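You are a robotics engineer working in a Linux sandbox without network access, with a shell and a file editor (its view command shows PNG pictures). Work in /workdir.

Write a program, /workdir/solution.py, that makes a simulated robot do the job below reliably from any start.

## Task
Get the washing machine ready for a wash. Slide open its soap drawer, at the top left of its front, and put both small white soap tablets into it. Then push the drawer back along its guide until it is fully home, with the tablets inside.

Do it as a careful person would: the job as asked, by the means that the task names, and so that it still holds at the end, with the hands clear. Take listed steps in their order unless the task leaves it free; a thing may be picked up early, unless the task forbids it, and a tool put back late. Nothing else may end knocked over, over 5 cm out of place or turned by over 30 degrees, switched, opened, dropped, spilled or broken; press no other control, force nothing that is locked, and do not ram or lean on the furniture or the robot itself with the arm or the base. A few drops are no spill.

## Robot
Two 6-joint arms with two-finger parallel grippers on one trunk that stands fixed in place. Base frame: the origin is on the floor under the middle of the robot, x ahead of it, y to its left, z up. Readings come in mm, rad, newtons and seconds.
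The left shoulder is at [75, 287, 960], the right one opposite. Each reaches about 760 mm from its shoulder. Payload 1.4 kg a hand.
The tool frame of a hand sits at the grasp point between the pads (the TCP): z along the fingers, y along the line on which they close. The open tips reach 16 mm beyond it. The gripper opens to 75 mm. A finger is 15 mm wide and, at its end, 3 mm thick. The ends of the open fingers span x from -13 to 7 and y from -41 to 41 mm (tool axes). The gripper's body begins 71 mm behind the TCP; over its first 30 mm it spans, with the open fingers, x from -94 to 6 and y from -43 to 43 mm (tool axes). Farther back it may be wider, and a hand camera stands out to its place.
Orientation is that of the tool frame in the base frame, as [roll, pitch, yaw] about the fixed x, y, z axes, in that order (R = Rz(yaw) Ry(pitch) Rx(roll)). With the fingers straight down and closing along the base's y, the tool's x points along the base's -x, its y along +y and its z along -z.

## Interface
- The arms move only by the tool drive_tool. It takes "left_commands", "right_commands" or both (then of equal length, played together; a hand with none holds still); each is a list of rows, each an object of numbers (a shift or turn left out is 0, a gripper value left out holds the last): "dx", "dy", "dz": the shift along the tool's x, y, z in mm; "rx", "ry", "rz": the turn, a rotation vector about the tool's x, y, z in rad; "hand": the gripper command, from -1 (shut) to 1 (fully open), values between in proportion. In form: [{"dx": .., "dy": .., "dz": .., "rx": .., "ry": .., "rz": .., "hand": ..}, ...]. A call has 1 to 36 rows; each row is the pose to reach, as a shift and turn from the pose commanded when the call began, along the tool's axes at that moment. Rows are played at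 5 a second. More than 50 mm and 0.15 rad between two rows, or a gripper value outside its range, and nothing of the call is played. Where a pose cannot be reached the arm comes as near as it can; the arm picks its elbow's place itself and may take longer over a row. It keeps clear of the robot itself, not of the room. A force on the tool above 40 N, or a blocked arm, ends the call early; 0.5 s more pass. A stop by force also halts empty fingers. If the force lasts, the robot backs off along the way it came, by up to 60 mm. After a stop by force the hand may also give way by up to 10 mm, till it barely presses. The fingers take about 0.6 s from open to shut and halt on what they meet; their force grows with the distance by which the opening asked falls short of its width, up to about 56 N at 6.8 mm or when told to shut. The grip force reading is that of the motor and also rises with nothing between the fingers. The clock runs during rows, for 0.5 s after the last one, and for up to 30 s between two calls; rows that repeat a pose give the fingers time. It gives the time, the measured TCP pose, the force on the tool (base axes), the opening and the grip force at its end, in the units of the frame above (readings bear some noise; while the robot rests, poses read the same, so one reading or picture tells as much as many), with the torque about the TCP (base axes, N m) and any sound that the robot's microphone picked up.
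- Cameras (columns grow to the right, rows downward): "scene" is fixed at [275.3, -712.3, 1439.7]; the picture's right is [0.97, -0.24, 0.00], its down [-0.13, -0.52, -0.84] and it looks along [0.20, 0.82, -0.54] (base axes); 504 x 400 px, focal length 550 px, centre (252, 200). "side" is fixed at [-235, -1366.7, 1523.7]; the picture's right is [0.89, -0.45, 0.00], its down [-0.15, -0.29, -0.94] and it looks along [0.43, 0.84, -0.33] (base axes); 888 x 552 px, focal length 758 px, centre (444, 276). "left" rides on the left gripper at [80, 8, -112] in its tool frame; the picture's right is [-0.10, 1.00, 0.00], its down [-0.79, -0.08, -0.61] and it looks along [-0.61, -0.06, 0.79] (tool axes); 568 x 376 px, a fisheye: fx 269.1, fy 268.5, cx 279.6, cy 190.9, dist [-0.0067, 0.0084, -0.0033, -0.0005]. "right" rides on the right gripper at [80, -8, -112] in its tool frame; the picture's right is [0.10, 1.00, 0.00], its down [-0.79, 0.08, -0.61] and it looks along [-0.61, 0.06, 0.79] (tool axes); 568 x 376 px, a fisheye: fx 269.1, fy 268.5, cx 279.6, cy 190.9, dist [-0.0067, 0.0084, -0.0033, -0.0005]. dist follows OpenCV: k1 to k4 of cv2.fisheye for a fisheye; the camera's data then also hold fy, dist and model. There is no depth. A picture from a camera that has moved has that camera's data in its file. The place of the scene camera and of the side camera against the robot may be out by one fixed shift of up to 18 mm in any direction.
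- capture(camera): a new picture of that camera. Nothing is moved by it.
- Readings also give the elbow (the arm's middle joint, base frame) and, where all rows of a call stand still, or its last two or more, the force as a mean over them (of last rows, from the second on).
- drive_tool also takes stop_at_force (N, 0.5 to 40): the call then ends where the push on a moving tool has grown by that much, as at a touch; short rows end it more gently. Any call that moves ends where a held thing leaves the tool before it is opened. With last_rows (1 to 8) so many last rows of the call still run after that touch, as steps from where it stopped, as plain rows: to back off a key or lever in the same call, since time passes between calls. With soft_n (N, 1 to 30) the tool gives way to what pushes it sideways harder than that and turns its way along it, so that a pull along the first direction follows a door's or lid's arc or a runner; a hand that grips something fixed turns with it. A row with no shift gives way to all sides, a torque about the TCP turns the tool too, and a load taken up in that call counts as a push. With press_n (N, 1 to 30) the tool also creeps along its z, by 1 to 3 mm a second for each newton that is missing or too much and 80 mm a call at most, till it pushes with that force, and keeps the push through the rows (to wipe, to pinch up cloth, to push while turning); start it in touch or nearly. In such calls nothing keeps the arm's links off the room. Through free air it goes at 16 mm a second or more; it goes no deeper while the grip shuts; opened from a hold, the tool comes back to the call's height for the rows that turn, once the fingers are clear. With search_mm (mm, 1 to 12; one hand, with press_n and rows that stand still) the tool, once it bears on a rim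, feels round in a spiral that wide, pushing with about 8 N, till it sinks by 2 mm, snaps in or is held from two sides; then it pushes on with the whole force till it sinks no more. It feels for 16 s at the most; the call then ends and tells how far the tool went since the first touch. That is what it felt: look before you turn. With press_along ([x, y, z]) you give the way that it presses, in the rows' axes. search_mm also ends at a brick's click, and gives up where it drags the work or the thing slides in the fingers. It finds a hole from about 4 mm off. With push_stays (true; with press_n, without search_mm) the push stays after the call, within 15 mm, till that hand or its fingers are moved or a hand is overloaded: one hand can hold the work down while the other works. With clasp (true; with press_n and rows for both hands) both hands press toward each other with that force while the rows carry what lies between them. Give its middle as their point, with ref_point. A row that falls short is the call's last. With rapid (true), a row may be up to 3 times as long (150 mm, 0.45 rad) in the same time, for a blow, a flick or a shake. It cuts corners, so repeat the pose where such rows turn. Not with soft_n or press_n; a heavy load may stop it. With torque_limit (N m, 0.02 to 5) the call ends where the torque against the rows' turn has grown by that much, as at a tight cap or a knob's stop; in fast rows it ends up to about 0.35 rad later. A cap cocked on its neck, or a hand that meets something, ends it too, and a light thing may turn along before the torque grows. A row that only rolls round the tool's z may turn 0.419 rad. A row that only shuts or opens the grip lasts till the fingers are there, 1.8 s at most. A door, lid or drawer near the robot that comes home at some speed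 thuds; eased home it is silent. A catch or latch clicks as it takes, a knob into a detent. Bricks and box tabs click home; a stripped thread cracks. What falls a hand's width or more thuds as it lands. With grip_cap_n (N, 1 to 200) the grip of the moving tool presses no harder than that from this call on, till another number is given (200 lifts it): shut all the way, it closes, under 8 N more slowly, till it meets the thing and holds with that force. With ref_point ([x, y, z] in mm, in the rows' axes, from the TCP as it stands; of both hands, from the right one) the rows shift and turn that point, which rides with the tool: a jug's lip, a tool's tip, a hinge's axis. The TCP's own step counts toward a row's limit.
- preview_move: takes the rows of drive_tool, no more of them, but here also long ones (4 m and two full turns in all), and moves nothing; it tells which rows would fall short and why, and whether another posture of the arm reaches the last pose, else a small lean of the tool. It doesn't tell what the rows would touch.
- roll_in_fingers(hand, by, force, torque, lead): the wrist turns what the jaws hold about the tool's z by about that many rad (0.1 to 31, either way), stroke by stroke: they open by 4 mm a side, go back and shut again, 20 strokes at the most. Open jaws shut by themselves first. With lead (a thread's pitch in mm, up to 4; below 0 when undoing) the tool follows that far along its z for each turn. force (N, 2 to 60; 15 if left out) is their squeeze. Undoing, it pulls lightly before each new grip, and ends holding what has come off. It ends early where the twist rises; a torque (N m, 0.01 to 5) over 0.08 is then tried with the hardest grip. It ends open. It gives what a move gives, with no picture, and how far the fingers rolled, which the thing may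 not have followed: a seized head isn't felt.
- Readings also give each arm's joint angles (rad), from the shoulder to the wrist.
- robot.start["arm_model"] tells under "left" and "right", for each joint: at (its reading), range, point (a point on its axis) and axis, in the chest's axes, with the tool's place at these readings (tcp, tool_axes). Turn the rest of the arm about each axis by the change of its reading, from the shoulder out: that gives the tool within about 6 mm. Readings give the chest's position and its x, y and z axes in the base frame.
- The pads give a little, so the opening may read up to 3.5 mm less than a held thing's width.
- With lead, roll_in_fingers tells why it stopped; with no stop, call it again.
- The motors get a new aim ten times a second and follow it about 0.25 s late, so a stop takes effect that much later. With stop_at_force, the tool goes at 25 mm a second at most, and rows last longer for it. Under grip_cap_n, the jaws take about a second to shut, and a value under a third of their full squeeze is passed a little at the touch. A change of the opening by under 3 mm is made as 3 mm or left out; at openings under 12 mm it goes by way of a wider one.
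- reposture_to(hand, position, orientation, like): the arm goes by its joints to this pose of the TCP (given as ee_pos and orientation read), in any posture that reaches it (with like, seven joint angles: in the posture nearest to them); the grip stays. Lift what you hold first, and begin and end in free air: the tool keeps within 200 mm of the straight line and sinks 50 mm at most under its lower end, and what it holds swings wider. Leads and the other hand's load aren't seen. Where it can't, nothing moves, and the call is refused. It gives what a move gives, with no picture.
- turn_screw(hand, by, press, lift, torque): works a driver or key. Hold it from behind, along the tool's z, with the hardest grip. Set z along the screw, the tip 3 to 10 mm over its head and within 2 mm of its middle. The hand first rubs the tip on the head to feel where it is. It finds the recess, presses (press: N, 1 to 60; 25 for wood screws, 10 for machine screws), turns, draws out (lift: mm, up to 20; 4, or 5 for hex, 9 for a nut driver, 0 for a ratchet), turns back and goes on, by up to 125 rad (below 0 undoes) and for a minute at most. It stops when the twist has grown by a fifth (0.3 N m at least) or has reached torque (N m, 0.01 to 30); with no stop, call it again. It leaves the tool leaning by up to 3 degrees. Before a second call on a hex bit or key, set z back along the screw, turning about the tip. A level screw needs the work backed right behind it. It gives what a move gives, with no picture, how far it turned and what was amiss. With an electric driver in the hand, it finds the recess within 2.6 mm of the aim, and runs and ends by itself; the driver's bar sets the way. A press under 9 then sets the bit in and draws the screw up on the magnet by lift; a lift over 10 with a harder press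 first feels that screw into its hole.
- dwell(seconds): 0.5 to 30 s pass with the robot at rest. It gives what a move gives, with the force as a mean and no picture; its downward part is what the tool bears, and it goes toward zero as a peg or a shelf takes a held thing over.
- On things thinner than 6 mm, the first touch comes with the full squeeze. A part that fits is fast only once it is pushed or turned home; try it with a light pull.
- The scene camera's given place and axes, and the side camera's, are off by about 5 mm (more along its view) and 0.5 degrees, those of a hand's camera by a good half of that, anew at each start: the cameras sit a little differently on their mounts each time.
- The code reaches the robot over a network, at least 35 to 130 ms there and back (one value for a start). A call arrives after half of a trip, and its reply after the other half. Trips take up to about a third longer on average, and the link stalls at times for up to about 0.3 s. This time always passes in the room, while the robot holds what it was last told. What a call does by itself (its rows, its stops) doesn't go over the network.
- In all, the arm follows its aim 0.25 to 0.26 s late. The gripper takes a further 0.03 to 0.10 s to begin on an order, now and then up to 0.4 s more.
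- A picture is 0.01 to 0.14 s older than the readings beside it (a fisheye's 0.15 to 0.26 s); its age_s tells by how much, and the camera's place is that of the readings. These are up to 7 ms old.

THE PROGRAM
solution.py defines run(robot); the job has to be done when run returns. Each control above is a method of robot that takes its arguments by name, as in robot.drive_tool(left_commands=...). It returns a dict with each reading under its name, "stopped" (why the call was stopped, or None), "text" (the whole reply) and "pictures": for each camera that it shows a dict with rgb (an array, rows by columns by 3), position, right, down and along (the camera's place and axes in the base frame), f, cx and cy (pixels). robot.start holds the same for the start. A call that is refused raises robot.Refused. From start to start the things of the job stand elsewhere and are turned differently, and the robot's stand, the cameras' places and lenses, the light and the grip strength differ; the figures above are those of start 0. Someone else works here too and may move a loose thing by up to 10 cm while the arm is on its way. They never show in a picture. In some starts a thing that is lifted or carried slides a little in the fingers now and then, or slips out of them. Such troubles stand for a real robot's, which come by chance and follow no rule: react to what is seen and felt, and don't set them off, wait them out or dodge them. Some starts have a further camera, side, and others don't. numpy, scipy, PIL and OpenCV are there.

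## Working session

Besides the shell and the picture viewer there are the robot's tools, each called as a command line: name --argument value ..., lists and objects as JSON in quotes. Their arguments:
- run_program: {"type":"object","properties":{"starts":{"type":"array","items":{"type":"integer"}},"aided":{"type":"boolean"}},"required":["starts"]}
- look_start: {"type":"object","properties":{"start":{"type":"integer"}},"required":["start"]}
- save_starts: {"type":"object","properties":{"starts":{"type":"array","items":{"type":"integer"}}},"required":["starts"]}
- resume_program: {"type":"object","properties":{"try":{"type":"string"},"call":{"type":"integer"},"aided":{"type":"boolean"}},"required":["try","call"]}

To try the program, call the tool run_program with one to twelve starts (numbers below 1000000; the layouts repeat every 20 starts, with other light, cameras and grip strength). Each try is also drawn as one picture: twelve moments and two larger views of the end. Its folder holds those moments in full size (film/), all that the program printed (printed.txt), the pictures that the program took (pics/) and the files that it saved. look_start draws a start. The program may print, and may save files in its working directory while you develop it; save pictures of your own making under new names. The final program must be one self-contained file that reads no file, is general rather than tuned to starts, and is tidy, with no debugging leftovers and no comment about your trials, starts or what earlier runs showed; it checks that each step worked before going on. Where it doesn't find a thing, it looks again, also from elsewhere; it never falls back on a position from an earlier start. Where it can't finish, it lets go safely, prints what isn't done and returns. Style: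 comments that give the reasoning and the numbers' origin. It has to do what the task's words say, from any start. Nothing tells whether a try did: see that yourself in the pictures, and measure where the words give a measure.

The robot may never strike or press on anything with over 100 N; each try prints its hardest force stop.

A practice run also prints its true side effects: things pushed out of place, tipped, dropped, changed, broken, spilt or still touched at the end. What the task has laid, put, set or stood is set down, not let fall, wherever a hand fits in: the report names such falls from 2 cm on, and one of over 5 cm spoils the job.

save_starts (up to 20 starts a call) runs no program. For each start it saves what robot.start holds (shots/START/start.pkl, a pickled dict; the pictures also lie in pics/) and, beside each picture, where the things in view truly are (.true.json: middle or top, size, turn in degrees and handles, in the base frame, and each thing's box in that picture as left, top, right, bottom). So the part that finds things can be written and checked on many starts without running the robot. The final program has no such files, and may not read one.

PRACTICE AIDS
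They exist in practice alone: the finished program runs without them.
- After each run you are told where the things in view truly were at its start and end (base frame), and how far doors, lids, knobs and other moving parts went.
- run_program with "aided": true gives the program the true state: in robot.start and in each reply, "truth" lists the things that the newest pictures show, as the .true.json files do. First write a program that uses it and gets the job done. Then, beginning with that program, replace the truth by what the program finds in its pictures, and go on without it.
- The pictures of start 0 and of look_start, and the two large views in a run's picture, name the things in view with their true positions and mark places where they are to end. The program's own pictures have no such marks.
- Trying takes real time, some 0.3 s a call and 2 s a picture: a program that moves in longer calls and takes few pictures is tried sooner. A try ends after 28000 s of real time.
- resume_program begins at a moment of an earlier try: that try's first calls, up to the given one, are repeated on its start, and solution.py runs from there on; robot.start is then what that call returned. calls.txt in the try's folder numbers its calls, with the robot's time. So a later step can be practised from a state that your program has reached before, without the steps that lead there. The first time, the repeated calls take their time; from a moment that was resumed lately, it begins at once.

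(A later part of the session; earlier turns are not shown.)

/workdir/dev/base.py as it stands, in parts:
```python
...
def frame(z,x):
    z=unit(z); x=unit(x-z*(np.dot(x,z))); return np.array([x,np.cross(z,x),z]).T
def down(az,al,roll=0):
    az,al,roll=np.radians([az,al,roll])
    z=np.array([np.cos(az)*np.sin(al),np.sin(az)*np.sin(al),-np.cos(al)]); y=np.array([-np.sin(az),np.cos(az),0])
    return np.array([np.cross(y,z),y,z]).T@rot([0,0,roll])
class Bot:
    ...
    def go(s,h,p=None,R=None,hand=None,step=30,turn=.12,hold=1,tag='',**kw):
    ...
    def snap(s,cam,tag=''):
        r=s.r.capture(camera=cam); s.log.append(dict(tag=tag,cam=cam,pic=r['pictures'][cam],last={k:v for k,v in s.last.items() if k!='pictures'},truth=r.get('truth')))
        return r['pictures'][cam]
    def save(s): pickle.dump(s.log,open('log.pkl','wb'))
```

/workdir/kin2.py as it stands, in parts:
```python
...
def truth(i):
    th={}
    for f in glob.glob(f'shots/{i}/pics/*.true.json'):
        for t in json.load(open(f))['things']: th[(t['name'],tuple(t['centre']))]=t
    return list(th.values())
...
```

run_program --starts '[12]' --aided true

```text
start 12: the program ran to its end; ended at 25 s after 26 calls; force stops 0; side effects: none; picture: runs/002_start12/film.png
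truly, at the start (base frame, mm): washing machine soap drawer middle [631.0, -156.0, 770.0], slid to 0.0 (shut 0.0, open 200.0); dishwasher tablet middle [629.0, -130.0, 857.0], turned 151.0 degrees; dishwasher tablet middle [582.0, -180.0, 857.0], turned -40.0 degrees; washing machine program dial middle [439.0, -219.0, 776.0], turned to -0.0 degrees (shut 0.0, open 315.0); washing machine power button middle [335.0, -335.0, 760.0], slid to -0.0 (shut 0.0, open 2.0); washing machine start button middle [261.0, -409.0, 760.0], slid to -0.0 (shut 0.0, open 2.0); bread board middle [240.0, 424.0, 1165.0], turned -45.0 degrees; face cloth middle [617.0, -403.0, 853.0], its own corners [[395.0, -401.0, 853.0], [607.0, -616.0, 853.0], [828.0, -407.0, 853.0], [615.0, -192.0, 853.0]], 100% lying open
truly, at the end (base frame, mm): washing machine soap drawer middle [631.0, -156.0, 770.0], slid to 0.0 (shut 0.0, open 200.0); dishwasher tablet middle [629.0, -130.0, 857.0], turned 151.0 degrees; dishwasher tablet middle [582.0, -180.0, 857.0], turned -40.0 degrees; washing machine program dial middle [439.0, -219.0, 776.0], turned to -0.0 degrees (shut 0.0, open 315.0); face cloth middle [617.0, -403.0, 853.0], its own corners [[395.0, -401.0, 853.0], [607.0, -616.0, 853.0], [828.0, -407.0, 853.0], [615.0, -192.0, 853.0]], 100% lying open; bread board middle [240.0, 424.0, 1165.0], turned -45.0 degrees
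truly, parts that move: washing machine soap drawer slides from 0 (shut) to 200 (open) mm: 0 at the start, 0 to 0 on the way, 0 at the end; washing machine program dial turns from 0 (shut) to 315 (open) degrees: -0 at the start, -0 to -0 on the way, -0 at the end; washing machine power button slides from 0 (shut) to 2 (open) mm: -0 at the start, -0 to -0 on the way, -0 at the end; washing machine start button slides from 0 (shut) to 2 (open) mm: -0 at the start, -0 to -0 on the way, -0 at the end; washing machine door turns from 0 (shut) to 130 (open) degrees: 0 at the start, 0 to 0 on the way, 0 at the end
.094]
chest position: [-0.1, -0.0, 960.1]
chest axes: [[1.0, 0.0, 0.0], [0.0, 1.0, 0.0], [0.0, 0.0, 1.0]]
dict_keys(['stopped', 'text', 't', 'left_ee_pos', 'left_orientation', 'left_ft_force', 'left_moment', 'left_finger_gap', 'left_grip_force', 'left_joint angles', 'left_elbow', 'right_ee_pos', 'right_orientation', 'right_ft_force', 'right_moment', 'right_finger_gap', 'right_grip_force', 'right_joint angles', 'right_elbow', "left joints allow a turn about the tool's z of", 'chest position', 'chest axes', 'truth', 'pictures']) dict_keys([])
 left t 4.4 p [390.7   6.7 882.1] err [0.4 0.8 2.1] [-0.5 -0.2  0. ] F [-3.9, 4.4, -1.0] gap 75.0 0.1 q [0.721, 0.539, 0.0, 1.527, 0.719, 1.545, -0.059] None
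 left t 5.8 p [431.2 -33.1 832.5] err [-1.5  3.5  2.5] [ 0.2  0.1 -0.1] F [-3.8, 4.1, 0.3] gap 75.0 0.1 q [0.728, 0.752, 0.0, 1.396, 0.56, 1.545, -0.054] None
 left t 9.6 p [390.9   4.1 832.4] err [ 0.6 -1.8  2.4] [-0.2 -0.2  0.1] F [-0.1, 0.2, 2.4] gap 75.0 0.0 q [0.853, 0.686, 0.0, 2.573, -1.342, 1.637, -1.546] None
 left t 11.0 p [460.1 -23.5 796.1] err [-0.9 -1.1  6.1] [-0.7 -0.7  0.2] F [-2.5, 1.4, 2.5] gap 75.0 0.0 q [0.757, 0.916, 0.0, 2.244, -1.255, 1.548, -1.58] None
 left t 12.3 p [495.9 -58.5 779.3] err [-0.5 -0.7  7.3] [-0.7 -0.7  0.2] F [-2.2, 1.2, 3.3] gap 75.0 0.1 q [0.761, 1.037, 0.0, 1.99, -1.124, 1.552, -1.578] None
 left t 14.5 p [495.4 -58.4 777.1] err [-1.  -0.6  5.1] [-0.3 -0.3  0.2] F [-2.0, 1.6, 2.5] gap 0.0 40.9 q [0.761, 1.038, 0.0, 1.988, -1.114, 1.552, -1.578] None
 left t 16.3 p [410.5  25.5 823.6] err [-1.  -1.6 -6.4] [0.5 0.7 0.1] F [1.0, -1.5, -3.3] gap 75.0 0.0 q [0.754, 0.709, 0.0, 2.569, -1.342, 1.545, -1.58] None
 left t 18.2 p [308.5  89.  954.1] err [ 3.1 -1.7  4.1] [-0.5 -0.7 -0.4] F [2.5, -1.9, 0.2] gap 75.0 0.1 q [0.883, -0.433, 0.0, 2.965, -0.623, 1.658, -1.541] None
 right t 19.8 p [ 384.9 -176.4 1006.4] err [-54.9  -5.5   6.4] [ 0.4 -0.4 -0.2] F [-6.3, -0.8, -2.6] gap 75.0 0.0 q [0.321, 0.471, 0.0, 1.133, 1.527, 1.567, 0.325] None
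 right t 21.2 p [ 422.3 -170.4  943.6] err [-52.8  -6.5   3.6] [ 0.2  0.4 -0.1] F [3.6, 0.5, 1.4] gap 75.0 0.0 q [0.328, 0.454, 0.0, 1.395, 1.134, 1.621, 0.326] None
 right t 23.0 p [ 461.3 -157.9  926.3] err [-56.3  -8.2   6.3] [0.2 0.1 0.2] F [-4.2, -0.7, -1.3] gap 75.0 0.1 q [0.367, 0.506, 0.0, 1.389, 1.021, 1.834, 0.855] None
 right t 25.4 p [ 471.4 -190.3  922.1] err [-53.2  -5.2   2.1] [-0.2  0.3 -0.2] F [4.8, 2.0, -0.6] gap 75.0 0.0 q [0.251, 0.309, 0.0, 1.735, 0.583, 1.525, -0.082] None
```

```bash
cd /workdir; ls runs/002_start12 runs/002_start12/pics | head -60; cat runs/002_start12/calls.txt | head -30; sed -n 2,26p runs/002_start12/printed.txt | cut -c1-300
cat > dev/view.py <<'E'
import pickle,sys,cv2,numpy as np
log=pickle.load(open(sys.argv[1]+'/log.pkl','rb'))
sel=[int(a) for a in sys.argv[3:]] or range(len(log))
nc=int(sys.argv[2]); ims=[]
for i in sel:
    im=cv2.resize(log[i]['pic']['rgb'][:,:,::-1],(568,376)).copy(); cv2.putText(im,f"{i} {log[i]['tag']}",(5,20),0,.6,(0,255,255),2); ims.append(im)
while len(ims)%nc: ims.append(ims[0]*0)
cv2.imwrite('/workdir/pics/v.png',np.vstack([np.hstack(ims[r:r+nc]) for r in range(0,len(ims),nc)]))
E
python3 dev/view.py runs/002_start12 3
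```

```text
runs/002_start12:
calls.txt
film
film.png
log.pkl
pics
printed.txt
solution.py

runs/002_start12/pics:
000_left.json
000_left.png
000_right.json
000_right.png
000_scene.json
000_scene.png
000_side.json
000_side.png
002_left.json
002_left.png
004_left.json
004_left.png
007_left.json
007_left.png
009_left.json
009_left.png
012_left.json
012_left.png
013_scene.json
013_scene.png
014_side.json
014_side.png
016_left.json
016_left.png
018_left.json
018_left.png
023_right.json
023_right.png
025_right.json
025_right.png
028_right.json
028_right.png
030_right.json
030_right.png
1 2.8 s drive_tool
2 2.8 s capture
3 4.4 s drive_tool
4 4.4 s capture
5 5.8 s drive_tool
6 5.8 s capture
7 9.6 s drive_tool
8 9.6 s capture
9 11.0 s drive_tool
10 11.0 s capture
11 11.1 s capture
12 11.1 s capture
13 12.3 s drive_tool
14 12.3 s capture
15 14.5 s drive_tool
16 14.5 s capture
17 16.3 s drive_tool
18 18.2 s drive_tool
19 19.8 s drive_tool
20 19.8 s capture
21 21.2 s drive_tool
22 21.2 s capture
23 23.0 s drive_tool
24 23.0 s capture
25 25.4 s drive_tool
26 25.4 s capture
 left t 2.8 p [355.2  40.4 947.9] err [ 0.3 -0.8 -2.1] [0.5 0.7 0.1] F [3.0, -3.2, 1.1] gap 75.0 0.1 q [0.703, -0.016, 0.0, 2.121, 0.265, 1.515, -0.054] None
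t: 2.8
left_ee_pos: [355.2, 40.4, 947.9]
left_orientation: [-3.138, 0.771, 2.361]
left_ft_force: [3.0, -3.2, 1.1]
left_moment: [0.04, 0.06, 0.03]
left_finger_gap: 75.0
left_grip_force: 0.1
left_joint angles: [0.703, -0.016, 0.0, 2.121, 0.265, 1.515, -0.054]
left_elbow: [71.9, 290.1, 1223.8]
right_ee_pos: [275.5, -188.3, 1019.8]
right_orientation: [3.136, 0.0, -3.141]
right_ft_force: [0.0, 0.0, -0.3]
right_moment: [-0.01, -0.02, -0.02]
right_finger_gap: 75.0
right_grip_force: 0.1
right_joint angles: [0.403, 0.047, 0.0, 1.62, 1.473, 1.566, 0.403]
right_elbow: [90.0, -287.1, 1223.9]
left joints allow a turn about the tool's z of: [2.094, -2.094]
chest position: [-0.1, -0.0, 960.1]
chest axes: [[1.0, 0.0, 0.0], [0.0, 1.0, 0.0], [0.0, 0.0, 1.0]]
dict_keys(['stopped', 'text', 't', 'left_ee_pos', 'left_orientation', 'left_ft_force', 'left_moment', 'left_finger_gap', 'left_grip_force', 'left_joint angles', 'left_elbow', 'right_ee_pos', 'right_orientation', 'right_ft_force', 'right_moment', 'right_finger_gap', 'right_grip_force', 'right_joint a
 left t 4.4 p [390.7   6.7 882.1] err [0.4 0.8 2.1] [-0.5 -0.2  0. ] F [-3.9, 4.4, -1.0] gap 75.0 0.1 q [0.721, 0.539, 0.0, 1.527, 0.719, 1.545, -0.059] None
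 left t 5.8 p [431.2 -33.1 832.5] err [-1.5  3.5  2.5] [ 0.2  0.1 -0.1] F [-3.8, 4.1, 0.3] gap 75.0 0.1 q [0.728, 0.752, 0.0, 1.396, 0.56, 1.545, -0.054] None
 left t 9.6 p [390.9   4.1 832.4] err [ 0.6 -1.8  2.4] [-0.2 -0.2  0.1] F [-0.1, 0.2, 2.4] gap 75.0 0.0 q [0.853, 0.686, 0.0, 2.573, -1.342, 1.637, -1.546] None
```

View /workdir/pics/v.png

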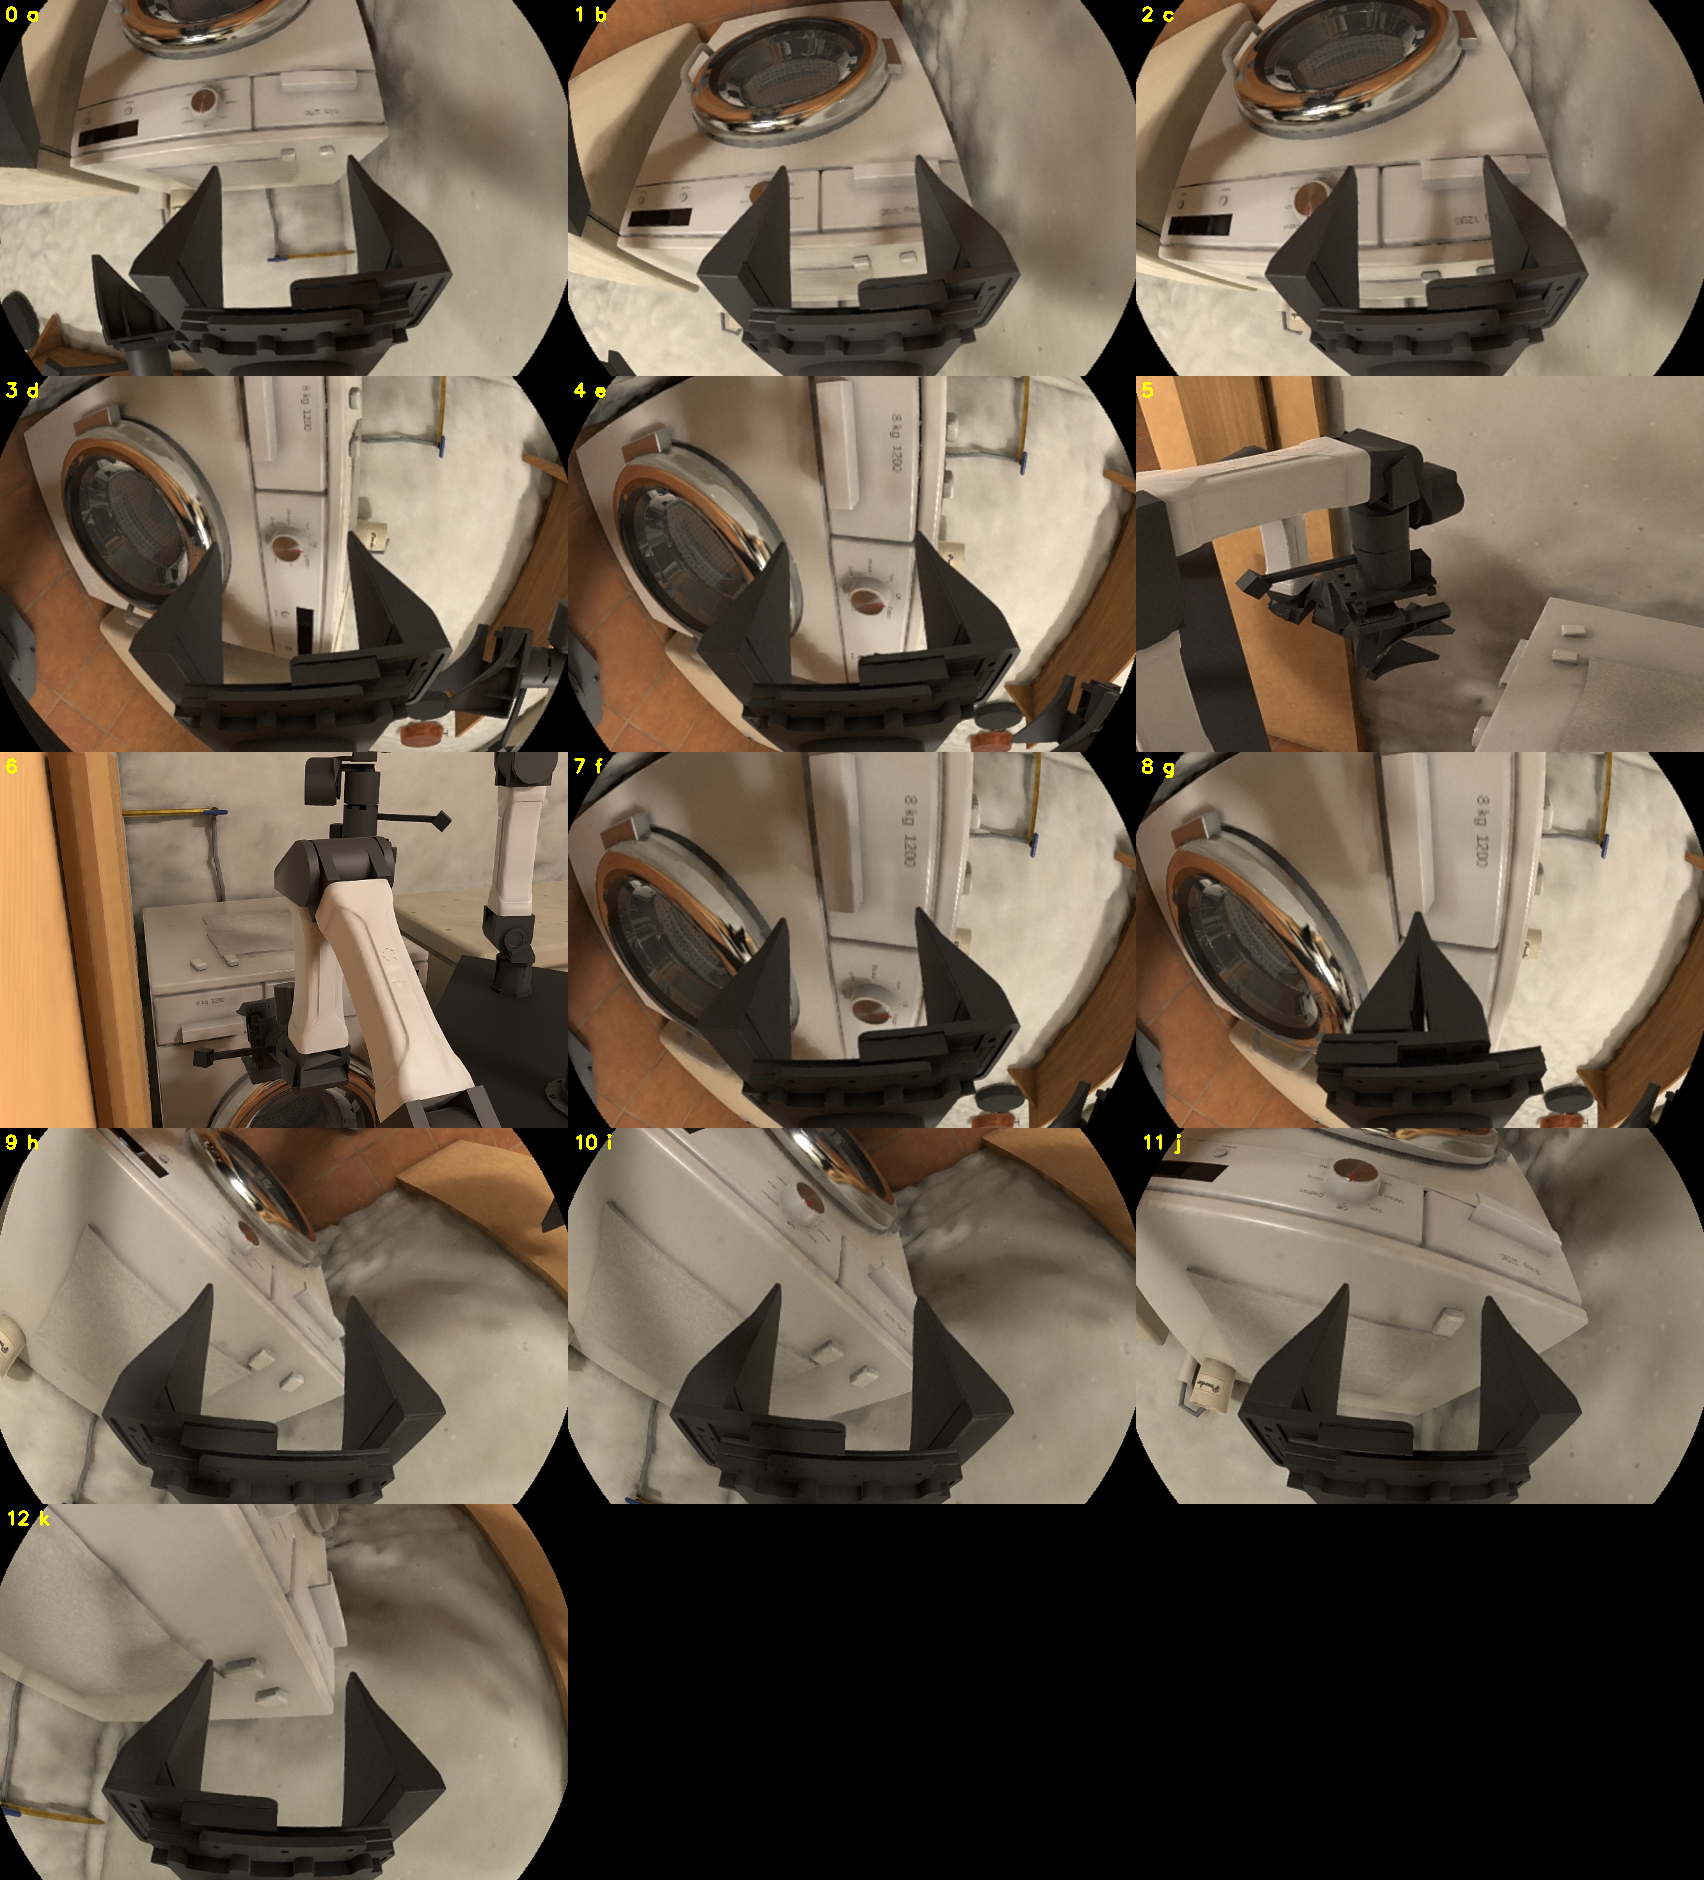

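```bash
cd /workdir; cat > dev/e2.py <<'E'
def run(robot):
    b=Bot(robot)
    T=b.truth if isinstance(b.truth,list) else b.truth['things']
    H=np.array([t for t in T if 'drawer' in t['name']][0]['handles'][0])
    def M(u,n,z): return H*[1,1,0]+U*u+N*n+Z*z
    def now():
        T=b.last['truth']; T=T if isinstance(T,list) else T['things']
        print([t['now'] for t in T if 'drawer' in t['name']])
    try:
        a=np.radians(25)
        Rl=frame(-N*np.cos(a)-Z*np.sin(a),-U)
        b.go('left',M(60,230,950),down(-45,45))
        b.go('left',M(60,170,850),Rl)
        b.go('left',M(20,60,770),Rl,hand=.25,hold=3); b.snap('left','a')
        b.go('left',M(20,6,750),Rl,step=8,hold=3); b.snap('left','b'); b.snap('side')
        b.go('left',hand=-1,hold=5); b.snap('left','c')
        for n in (20,50,100,150,190,215):
            b.go('left',M(20,n,750),Rl,step=8,hold=2); b.snap('left',f'n{n}'); print(b.log[-1]['truth'])
        b.go('left',hand=.25,hold=4)
        b.go('left',M(20,250,780),Rl,step=10); b.snap('left','rel')
        b.go('left',M(60,300,950),Rl,hand=1); b.snap('left','up')
        b.go('left',M(60,300,1000),down(-45,20)); b.snap('left','up2'); b.snap('side'); b.snap('scene')
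        b.go('right',M(150,100,960),down(10,10)); b.snap('right','h')
        b.go('right',M(80,100,900),down(10,10)); b.snap('right','i')
        b.go('right',M(30,100,880),down(45,15)); b.snap('right','j')
        b.go('right',M(30,80,880),down(-45,10)); b.snap('right','k')
        b.go('right',M(30,120,900),down(-45,-10)); b.snap('right','l')
    finally: b.save()
E
cat dev/base.py dev/e2.py > solution.py
```

```text
(no output)
```

run_program --starts '[12]' --aided true

```text
start 12: the program ran to its end; ended at 41 s after 40 calls; force stops 0; side effects: none; picture: runs/003_start12/film.png
truly, at the start (base frame, mm): washing machine soap drawer middle [631.0, -156.0, 770.0], slid to 0.0 (shut 0.0, open 200.0); dishwasher tablet middle [629.0, -130.0, 857.0], turned 151.0 degrees; dishwasher tablet middle [582.0, -180.0, 857.0], turned -40.0 degrees; washing machine program dial middle [439.0, -219.0, 776.0], turned to -0.0 degrees (shut 0.0, open 315.0); washing machine power button middle [335.0, -335.0, 760.0], slid to -0.0 (shut 0.0, open 2.0); washing machine start button middle [261.0, -409.0, 760.0], slid to -0.0 (shut 0.0, open 2.0); bread board middle [240.0, 424.0, 1165.0], turned -45.0 degrees; face cloth middle [617.0, -403.0, 853.0], its own corners [[395.0, -401.0, 853.0], [607.0, -616.0, 853.0], [828.0, -407.0, 853.0], [615.0, -192.0, 853.0]], 100% lying open
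truly, at the end (base frame, mm): washing machine soap drawer middle [497.0, -22.0, 770.0], slid to 190.3 (shut 0.0, open 200.0); dishwasher tablet middle [629.0, -130.0, 857.0], turned 151.0 degrees; dishwasher tablet middle [582.0, -180.0, 857.0], turned -40.0 degrees; washing machine program dial middle [439.0, -219.0, 776.0], turned to -0.0 degrees (shut 0.0, open 315.0); washing machine power button middle [335.0, -335.0, 760.0], slid to -0.0 (shut 0.0, open 2.0); face cloth middle [617.0, -403.0, 853.0], its own corners [[395.0, -401.0, 853.0], [607.0, -616.0, 853.0], [828.0, -407.0, 853.0], [615.0, -192.0, 853.0]], 100% lying open; washing machine start button middle [261.0, -409.0, 760.0], slid to -0.0 (shut 0.0, open 2.0)
truly, parts that move: washing machine soap drawer slides from 0 (shut) to 200 (open) mm: 0 at the start, 0 to 190.3 on the way, 190.3 at the end; washing machine program dial turns from 0 (shut) to 315 (open) degrees: -0 at the start, -0 to -0 on the way, -0 at the end; washing machine power button slides from 0 (shut) to 2 (open) mm: -0 at the start, -0 to -0 on the way, -0 at the end; washing machine start button slides from 0 (shut) to 2 (open) mm: -0 at the start, -0 to -0 on the way, -0 at the end; washing machine door turns from 0 (shut) to 130 (open) degrees: 0 at the start, 0 to 0 on the way, 0 at the end
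pivot': [446.0, -227.0, 776.0], 'now': -0.0, 'shut_open': [0.0, 315.0]}, {'name': 'washing machine power button', 'centre': [335.0, -335.0, 760.0], 'handles': [[334.0, -334.0, 760.0]], 'moves': 'slides', 'axis': [0.71, -0.71, 0.0], 'now': -0.0, 'shut_open': [0.0, 2.0]}, {'name': 'washing machine start button', 'centre': [261.0, -409.0, 760.0], 'handles': [[260.0, -408.0, 760.0]], 'moves': 'slides', 'axis': [0.71, -0.71, 0.0], 'now': -0.0, 'shut_open': [0.0, 2.0]}, {'name': 'washing machine door', 'centre': [439.0, -230.0, 442.0], 'handles': [[241.0, -322.0, 442.0]], 'moves': 'turns', 'axis': [0.0, 0.0, -1.0], 'pivot': [601.0, -55.0, 442.0], 'now': 0.0, 'shut_open': [0.0, 130.0]}, {'name': 'face cloth', 'centre': [617.0, -403.0, 853.0], 'corners': [[828.0, -407.0, 853.0], [615.0, -192.0, 853.0], [395.0, -401.0, 853.0], [607.0, -616.0, 853.0]], 'top_z': 855.0, 'own_corners': [[395.0, -401.0, 853.0], [607.0, -616.0, 853.0], [828.0, -407.0, 853.0], [615.0, -192.0, 853.0]], 'lies_open': 1.0}]
 left t 26.6 p [401.7  51.1 750.8] err [ 7.9 -7.8  0.8] [ 0.8  0.  -0. ] F [1.3, -2.1, -1.2] gap 47.1 0.0 q [0.707, 0.997, 0.0, 2.543, -1.522, 1.504, -1.613] None
 left t 27.4 p [399.9  53.7 749.8] err [ 30.8 -29.9 -30.2] [ 1.   0.6 -0. ] F [2.3, -1.4, -5.8] gap 47.1 0.0 q [0.703, 0.995, 0.0, 2.553, -1.522, 1.499, -1.613] None
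 left t 28.7 p [400.1  53.6 750.5] err [  94.7  -37.1 -199.5] [0.9 0.6 0.1] F [1.4, -1.1, -4.5] gap 75.0 0.0 q [0.703, 0.991, 0.0, 2.555, -1.522, 1.499, -1.609] None
 left t 32.5 p [398.5  53.7 804.8] err [  93.1  -37.  -195.2] [ 0.5 -0.  -0.3] F [-3.3, 2.0, 1.0] gap 75.0 0.2 q [0.625, 0.585, 0.0, 1.789, 0.428, 1.52, -0.157] None
 right t 34.4 p [ 380.5 -116.5  960.4] err [-2.7 -2.1  0.4] [ 0.2  0.4 -0.6] F [-4.5, -3.9, -1.2] gap 75.0 0.0 q [0.503, 0.386, 0.0, 1.424, 1.171, 1.621, 0.337] None
 right t 35.6 p [410.8 -87.1 925.5] err [-21.9 -22.2  25.5] [0.3 0.3 0.1] F [-5.0, -3.3, -1.1] gap 75.0 0.0 q [0.531, 0.562, 0.0, 1.304, 1.115, 1.625, 0.351] None
 right t 36.4 p [410.8 -87.1 925.5] err [-57.3 -57.6  45.5] [ -2.2   4.8 -34.9] F [-3.9, -3.8, -1.1] gap 75.0 0.1 q [0.531, 0.562, 0.0, 1.304, 1.115, 1.625, 0.351] None
 right t 40.0 p [ 412.3 -104.4  925.5] err [-69.9 -60.8  45.5] [ -2.7   4.8 -33.3] F [-6.0, -1.8, -1.2] gap 75.0 0.1 q [0.463, 0.616, 0.0, 1.218, 1.445, 1.717, 1.833] None
 right t 41.4 p [411.1 -64.1 939.6] err [-42.8 -48.7  39.6] [ -3.1   4.8 -34.3] F [4.8, 2.3, 1.3] gap 75.0 0.1 q [0.419, 0.592, 0.0, 1.257, 1.349, 1.386, 1.806] None
```

```bash
cd /workdir; grep -v "^\[{" runs/003_start12/printed.txt | cut -c1-220 | head -13; grep -o "'now': [0-9.]*, 'shut_open': .0.0, 200" runs/003_start12/printed.txt; python3 dev/view.py runs/003_start12 3 0 1 3 5 7 9 12 13 14 15 16 19
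```

```text
 left t 2.8 p [355.2  40.4 947.9] err [ 0.3 -0.8 -2.1] [0.5 0.7 0.1] F [3.0, -3.2, 1.1] gap 75.0 0.1 q [0.703, -0.016, 0.0, 2.121, 0.265, 1.515, -0.054] None
 left t 6.3 p [397.1  -3.2 853.2] err [-0.3 -2.   3.2] [-0.2 -0.   0.1] F [-1.3, 0.1, 0.0] gap 75.0 0.0 q [0.852, 0.506, 0.0, 2.522, -1.026, 1.632, -1.539] None
 left t 8.5 p [503. -52. 776.] err [-0.4 -1.3  6. ] [-0.9 -0.5  0.4] F [-3.3, 1.7, 3.3] gap 47.1 0.1 q [0.738, 0.993, 0.0, 1.972, -0.974, 1.532, -1.583] None
 left t 11.3 p [541.9 -89.9 756.8] err [ 0.3 -1.   6.8] [-0.9 -0.6  0.3] F [-1.8, 2.5, 2.6] gap 47.1 0.0 q [0.742, 1.154, 0.0, 1.656, -0.822, 1.534, -1.583] None
 left t 13.3 p [541.5 -90.4 755.6] err [-0.1 -1.5  5.6] [-0.6 -0.4  0.2] F [-4.2, 2.5, 1.3] gap 26.7 53.0 q [0.742, 1.154, 0.0, 1.655, -0.815, 1.532, -1.587] None
 left t 14.8 p [534.6 -83.7 755.8] err [ 2.9 -4.7  5.8] [-0.9 -1.5 -0.2] F [2.9, -3.8, 0.2] gap 26.4 53.0 q [0.742, 1.145, 0.0, 1.714, -0.881, 1.531, -1.595] None
 left t 16.6 p [513.6 -62.1 755.5] err [ 3.1 -4.3  5.5] [-0.9 -1.6 -0. ] F [2.6, -2.7, 0.5] gap 26.4 52.8 q [0.738, 1.096, 0.0, 1.871, -0.99, 1.531, -1.597] None
 left t 19.0 p [478.5 -26.9 755.1] err [ 3.4 -4.5  5.1] [-0.8 -1.6  0.1] F [2.3, -2.6, 0.0] gap 26.4 52.9 q [0.731, 1.035, 0.0, 2.107, -1.164, 1.527, -1.6] None
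 left t 21.4 p [442.4   8.6 754.5] err [ 2.6 -4.3  4.5] [-0.8 -1.6  0.1] F [0.8, -2.2, -0.6] gap 26.4 53.3 q [0.726, 1.007, 0.0, 2.321, -1.349, 1.522, -1.604] None
 left t 23.4 p [413.8  36.6 754.2] err [ 2.3 -4.6  4.2] [-0.4 -1.3  0.1] F [-0.4, -2.8, 0.0] gap 26.4 53.0 q [0.719, 1.004, 0.0, 2.478, -1.496, 1.515, -1.609] None
 left t 24.8 p [404.   46.4 753.6] err [ 10.2 -12.5   3.6] [ 0.4 -0.7 -0.1] F [2.0, -5.0, -3.3] gap 26.4 53.6 q [0.714, 0.995, 0.0, 2.531, -1.522, 1.51, -1.613] None
 left t 26.6 p [401.7  51.1 750.8] err [ 7.9 -7.8  0.8] [ 0.8  0.  -0. ] F [1.3, -2.1, -1.2] gap 47.1 0.0 q [0.707, 0.997, 0.0, 2.543, -1.522, 1.504, -1.613] None
 left t 27.4 p [399.9  53.7 749.8] err [ 30.8 -29.9 -30.2] [ 1.   0.6 -0. ] F [2.3, -1.4, -5.8] gap 47.1 0.0 q [0.703, 0.995, 0.0, 2.553, -1.522, 1.499, -1.613] None
'now': 9.3, 'shut_open': [0.0, 200
'now': 39.2, 'shut_open': [0.0, 200
'now': 88.7, 'shut_open': [0.0, 200
'now': 138.8, 'shut_open': [0.0, 200
'now': 178.5, 'shut_open': [0.0, 200
'now': 190.3, 'shut_open': [0.0, 200
```

View /workdir/pics/v.png

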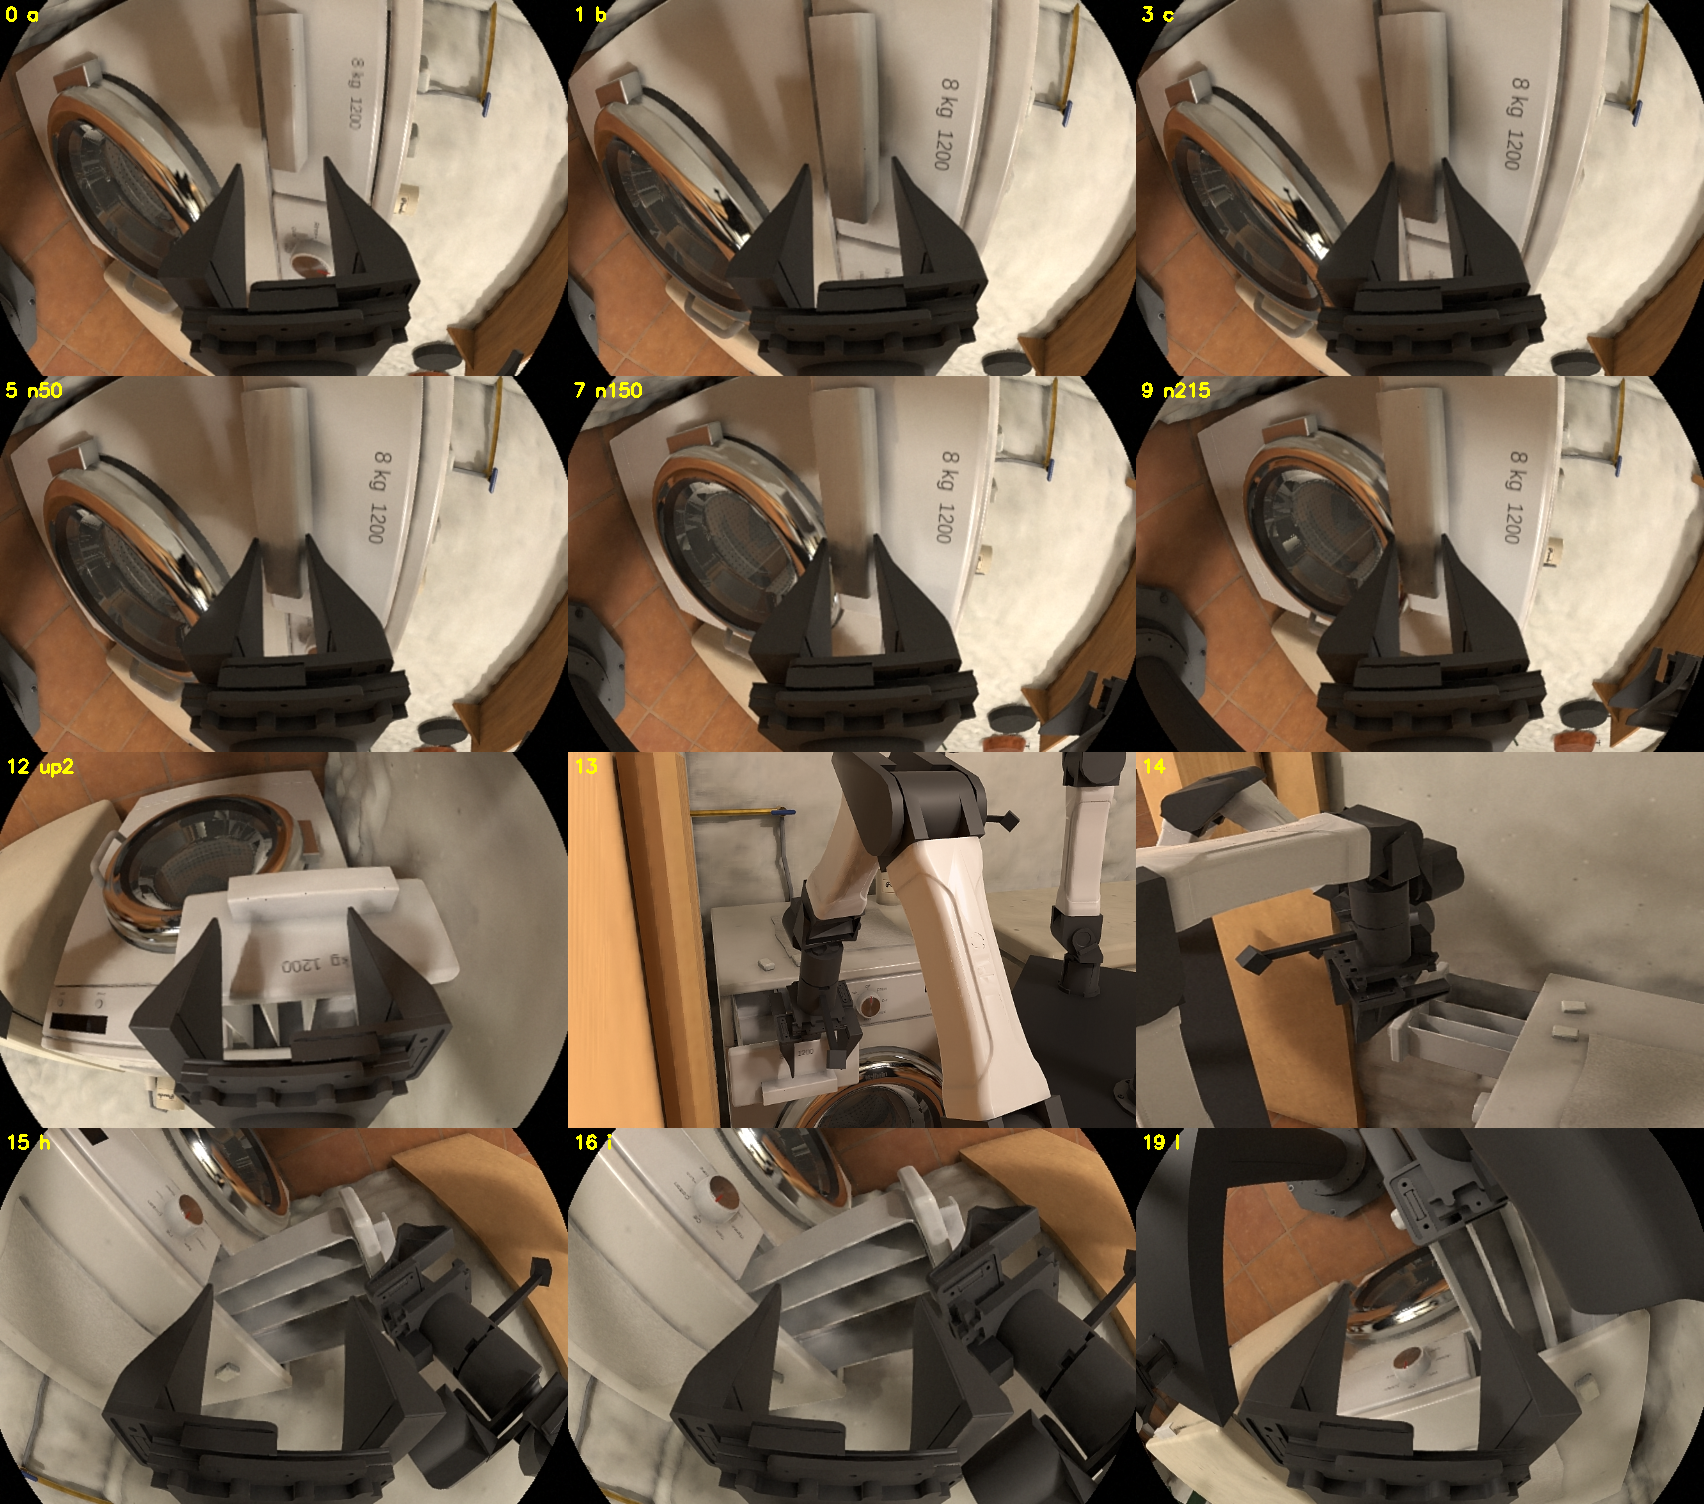

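```bash
cd /workdir; cat >> dev/base.py <<'E'
BASE={'left':np.array([60,300,960.]),'right':np.array([60,-300,960.])}
L1,L2,B=264.,np.hypot(245,60),np.arctan2(60,245)
def ik(h,p,R):
    W=p-R@[44,0,166.3]-BASE[h]
    az=np.arctan2(W[1],W[0]); e=np.array([np.cos(az),np.sin(az),0]); l=np.array([-e[1],e[0],0])
    z=R[:,2]; pit=np.arctan2(-z[2],z@e); yaw=np.arcsin(np.clip(z@l,-1,1))
    x0=-e*np.sin(pit)-np.array([0,0,np.cos(pit)]); y0=np.cross(z,x0)
    q6=np.arctan2(R[:,0]@y0,R[:,0]@x0)
    r=W@e-20-74*np.cos(pit); zz=W[2]+74*np.sin(pit); D=np.hypot(r,zz)
    c=np.clip((D*D-L1*L1-L2*L2)/(2*L1*L2),-1,1); bend=np.arccos(c)
    q2=np.arctan2(r,zz)-np.arctan2(L2*np.sin(bend),L1+L2*np.cos(bend)); q3=bend+B
    q4=pit-(q2+q3-np.pi/2)
    return np.array([az,q2,q3,q4,yaw,q6]),D
def ok(h,p,R):
    q,D=ik(h,p,R); return D<512 and abs(q[3])<1.5 and abs(q[4])<1.5 and abs(q[5])<2.03 and q[2]<3.0
E
cat > dev/e3.py <<'E'
def run(robot):
    b=Bot(robot)
    T=b.truth if isinstance(b.truth,list) else b.truth['things']
    H=np.array([t for t in T if 'drawer' in t['name']][0]['handles'][0])
    def M(u,n,z): return H*[1,1,0]+U*u+N*n+Z*z
    def look(h,p,R,tag):
        if not ok(h,p,R): print('skip',tag,ik(h,p,R)); return
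        b.go(h,p,R,hold=2); b.snap(h,tag)
    try:
        a=np.radians(33)
        Rl=frame(-N*np.cos(a)-Z*np.sin(a),-U)
        b.go('left',M(60,230,950),down(-45,45))
        b.go('left',M(60,170,850),Rl)
        b.go('left',M(20,60,780),Rl,hand=.25,hold=3); b.snap('left','a')
        b.go('left',M(20,6,750),Rl,step=8,hold=3); b.snap('left','b')
        b.go('left',hand=-1,hold=5); b.snap('left','c')
        b.go('left',M(20,190,750),Rl,step=12,hold=2); b.snap('left','out')
        b.go('left',hand=.25,hold=4)
        b.go('left',M(20,225,790),Rl,step=10); b.snap('left','rel')
        b.go('left',M(40,230,930),Rl,hand=1)
        look('left',M(40,200,930),down(-45,15),'l1')
        look('left',M(0,150,900),down(-45,15),'l2')
        look('left',M(0,130,890),down(-45,5),'l3')
        b.go('left',M(40,200,950),down(-45,15))
        b.go('left',M(40,400,1000),down(-45,15)); b.snap('side'); b.snap('scene')
        look('right',M(150,100,960),down(10,10),'r1')
        look('right',M(80,100,900),down(10,10),'r2')
        look('right',M(30,100,880),down(45,15),'r3')
        look('right',M(-10,90,860),down(45,10),'r4')
        look('right',M(30,80,880),down(-45,10),'r5')
        look('right',M(50,80,860),down(-45,-10),'r6')
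        look('right',M(50,80,860),down(45,-15),'r7')
        look('right',M(50,100,860),down(45,30),'r8')
    finally: b.save()
E
cat dev/base.py dev/e3.py > solution.py
```

```text
(no output)
```

run_program --starts '[12]' --aided true

```text
start 12: the program ran to its end; ended at 48 s after 34 calls; force stops 0; side effects: none; picture: runs/004_start12/film.png
truly, at the start (base frame, mm): washing machine soap drawer middle [631.0, -156.0, 770.0], slid to 0.0 (shut 0.0, open 200.0); dishwasher tablet middle [629.0, -130.0, 857.0], turned 151.0 degrees; dishwasher tablet middle [582.0, -180.0, 857.0], turned -40.0 degrees; washing machine program dial middle [439.0, -219.0, 776.0], turned to -0.0 degrees (shut 0.0, open 315.0); washing machine power button middle [335.0, -335.0, 760.0], slid to -0.0 (shut 0.0, open 2.0); washing machine start button middle [261.0, -409.0, 760.0], slid to -0.0 (shut 0.0, open 2.0); bread board middle [240.0, 424.0, 1165.0], turned -45.0 degrees; face cloth middle [617.0, -403.0, 853.0], its own corners [[395.0, -401.0, 853.0], [607.0, -616.0, 853.0], [828.0, -407.0, 853.0], [615.0, -192.0, 853.0]], 100% lying open
truly, at the end (base frame, mm): washing machine soap drawer middle [506.0, -31.0, 770.0], slid to 177.1 (shut 0.0, open 200.0); dishwasher tablet middle [629.0, -130.0, 857.0], turned 151.0 degrees; washing machine soap drawer inside top [553.0, -16.0, 741.0], turned -135.0 degrees; dishwasher tablet middle [582.0, -180.0, 857.0], turned -40.0 degrees; washing machine program dial middle [439.0, -219.0, 776.0], turned to -0.0 degrees (shut 0.0, open 315.0); bread board middle [240.0, 424.0, 1165.0], turned -45.0 degrees; washing machine power button middle [335.0, -335.0, 760.0], slid to -0.0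 (shut 0.0, open 2.0); face cloth middle [617.0, -403.0, 853.0], its own corners [[395.0, -401.0, 853.0], [607.0, -616.0, 853.0], [828.0, -407.0, 853.0], [615.0, -192.0, 853.0]], 100% lying open; washing machine start button middle [261.0, -409.0, 760.0], slid to -0.0 (shut 0.0, open 2.0)
truly, parts that move: washing machine soap drawer slides from 0 (shut) to 200 (open) mm: 0 at the start, 0 to 177.1 on the way, 177.1 at the end; washing machine program dial turns from 0 (shut) to 315 (open) degrees: -0 at the start, -0 to -0 on the way, -0 at the end; washing machine power button slides from 0 (shut) to 2 (open) mm: -0 at the start, -0 to -0 on the way, -0 at the end; washing machine start button slides from 0 (shut) to 2 (open) mm: -0 at the start, -0 to -0 on the way, -0 at the end; washing machine door turns from 0 (shut) to 130 (open) degrees: 0 at the start, 0 to 0 on the way, 0 at the end
35.1 756.3] err [ 4.9 -6.1  6.3] [-1.2 -1.8 -0.1] F [0.5, -2.8, 0.2] gap 27.6 53.0 q [0.717, 0.864, 0.0, 2.466, -1.218, 1.517, -1.614] None
 left t 19.3 p [413.4  38.4 751.3] err [ 1.9 -2.8  1.3] [-0.2 -0.8 -0.1] F [0.4, -1.5, -1.6] gap 46.8 0.1 q [0.716, 0.864, 0.0, 2.471, -1.201, 1.515, -1.614] None
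 left t 21.2 p [387.9  64.3 788.1] err [ 1.1 -1.7 -1.9] [-0.1 -0.3 -0. ] F [0.4, -1.5, -4.5] gap 46.8 0.1 q [0.705, 0.651, 0.0, 2.662, -1.169, 1.504, -1.616] None
 left t 23.0 p [368.6  56.1 925.4] err [-0.5  0.7 -4.6] [ 0.3  0.5 -0.3] F [1.3, 0.5, -2.3] gap 74.7 0.0 q [0.775, -0.079, 0.0, 2.601, -0.365, 1.557, -1.58] None
 left t 27.0 p [389.1  34.8 931.8] err [-1.2  0.7  1.8] [ 0.1 -0.4 -0.2] F [-4.1, 3.2, -2.4] gap 74.7 0.0 q [0.681, 0.517, 0.0, 1.353, 1.009, 1.548, -0.106] None
 left t 28.6 p [453.5  26.6 902.8] err [-0.4 -0.5  2.8] [ 0.  -0.4  0.4] F [-6.9, 3.6, -0.7] gap 74.7 0.0 q [0.609, 0.782, 0.0, 1.035, 1.061, 1.531, -0.166] None
skip l3 (array([-0.6,  1.2,  0.2,  1.6, -0. ,  0.2]), np.float64(530.5759900063396))
 left t 30.0 p [393.7  31.4 947.6] err [ 3.4 -2.7 -2.4] [-0.3  0.2 -0.1] F [3.5, -3.0, 1.6] gap 74.7 0.1 q [0.674, 0.543, 0.0, 1.248, 1.089, 1.534, -0.106] None
 left t 32.1 p [ 252.6  172.9 1000.8] err [ 3.7 -2.7  0.8] [-0.  -0.4  0.3] F [1.6, -1.6, 1.4] gap 74.7 0.0 q [0.585, -0.232, 0.0, 1.936, 1.175, 1.525, -0.19] None
 right t 34.2 p [ 381.3 -116.3  960.6] err [-1.9 -1.9  0.6] [ 0.3  0.4 -0.7] F [-4.1, -2.5, -2.5] gap 75.0 0.1 q [0.503, 0.389, 0.0, 1.419, 1.173, 1.62, 0.337] None
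 right t 36.0 p [430.  -67.9 902. ] err [-2.7 -3.   2. ] [0.3 0.3 0.1] F [-4.4, -4.1, -1.8] gap 75.0 0.0 q [0.545, 0.686, 0.0, 1.196, 1.1, 1.627, 0.365] None
 right t 38.4 p [468.3 -33.2 883.2] err [ 0.2 -3.7  3.2] [-0.2 -0.1 -0.7] F [-3.5, -2.6, -0.2] gap 75.0 0.0 q [0.581, 0.841, 0.0, 1.007, 1.038, 1.525, -0.187] None
skip r4 (array([ 0.6,  1.3,  0.2,  1.4,  0. , -0.2]), np.float64(532.2788421358372))
 right t 42.1 p [481.6 -42.1 884.8] err [-0.6  1.5  4.8] [ 0.2 -0.3  0.6] F [-4.6, -2.8, -0.7] gap 75.0 0.0 q [0.52, 0.998, 0.0, 0.707, 1.382, 1.738, 1.292] None
 right t 43.7 p [468.6 -57.5 862.7] err [0.5 0.3 2.7] [-0.1 -0.6 -0.5] F [-2.7, -1.3, 0.2] gap 75.0 0.1 q [0.396, 1.042, 0.0, 0.768, 1.388, 1.414, 1.183] None
skip r7 (array([ 0.6,  1.4,  0.2,  1.8, -0.1, -0.2]), np.float64(569.5516811893141))
 right t 47.7 p [454.3 -46.2 855.1] err [ 0.4 -2.6 -4.9] [-0.5  0.8 -0.9] F [4.0, 2.9, -0.6] gap 75.0 0.1 q [0.552, 0.557, 0.0, 1.649, 0.44, 1.463, -0.19] None
```

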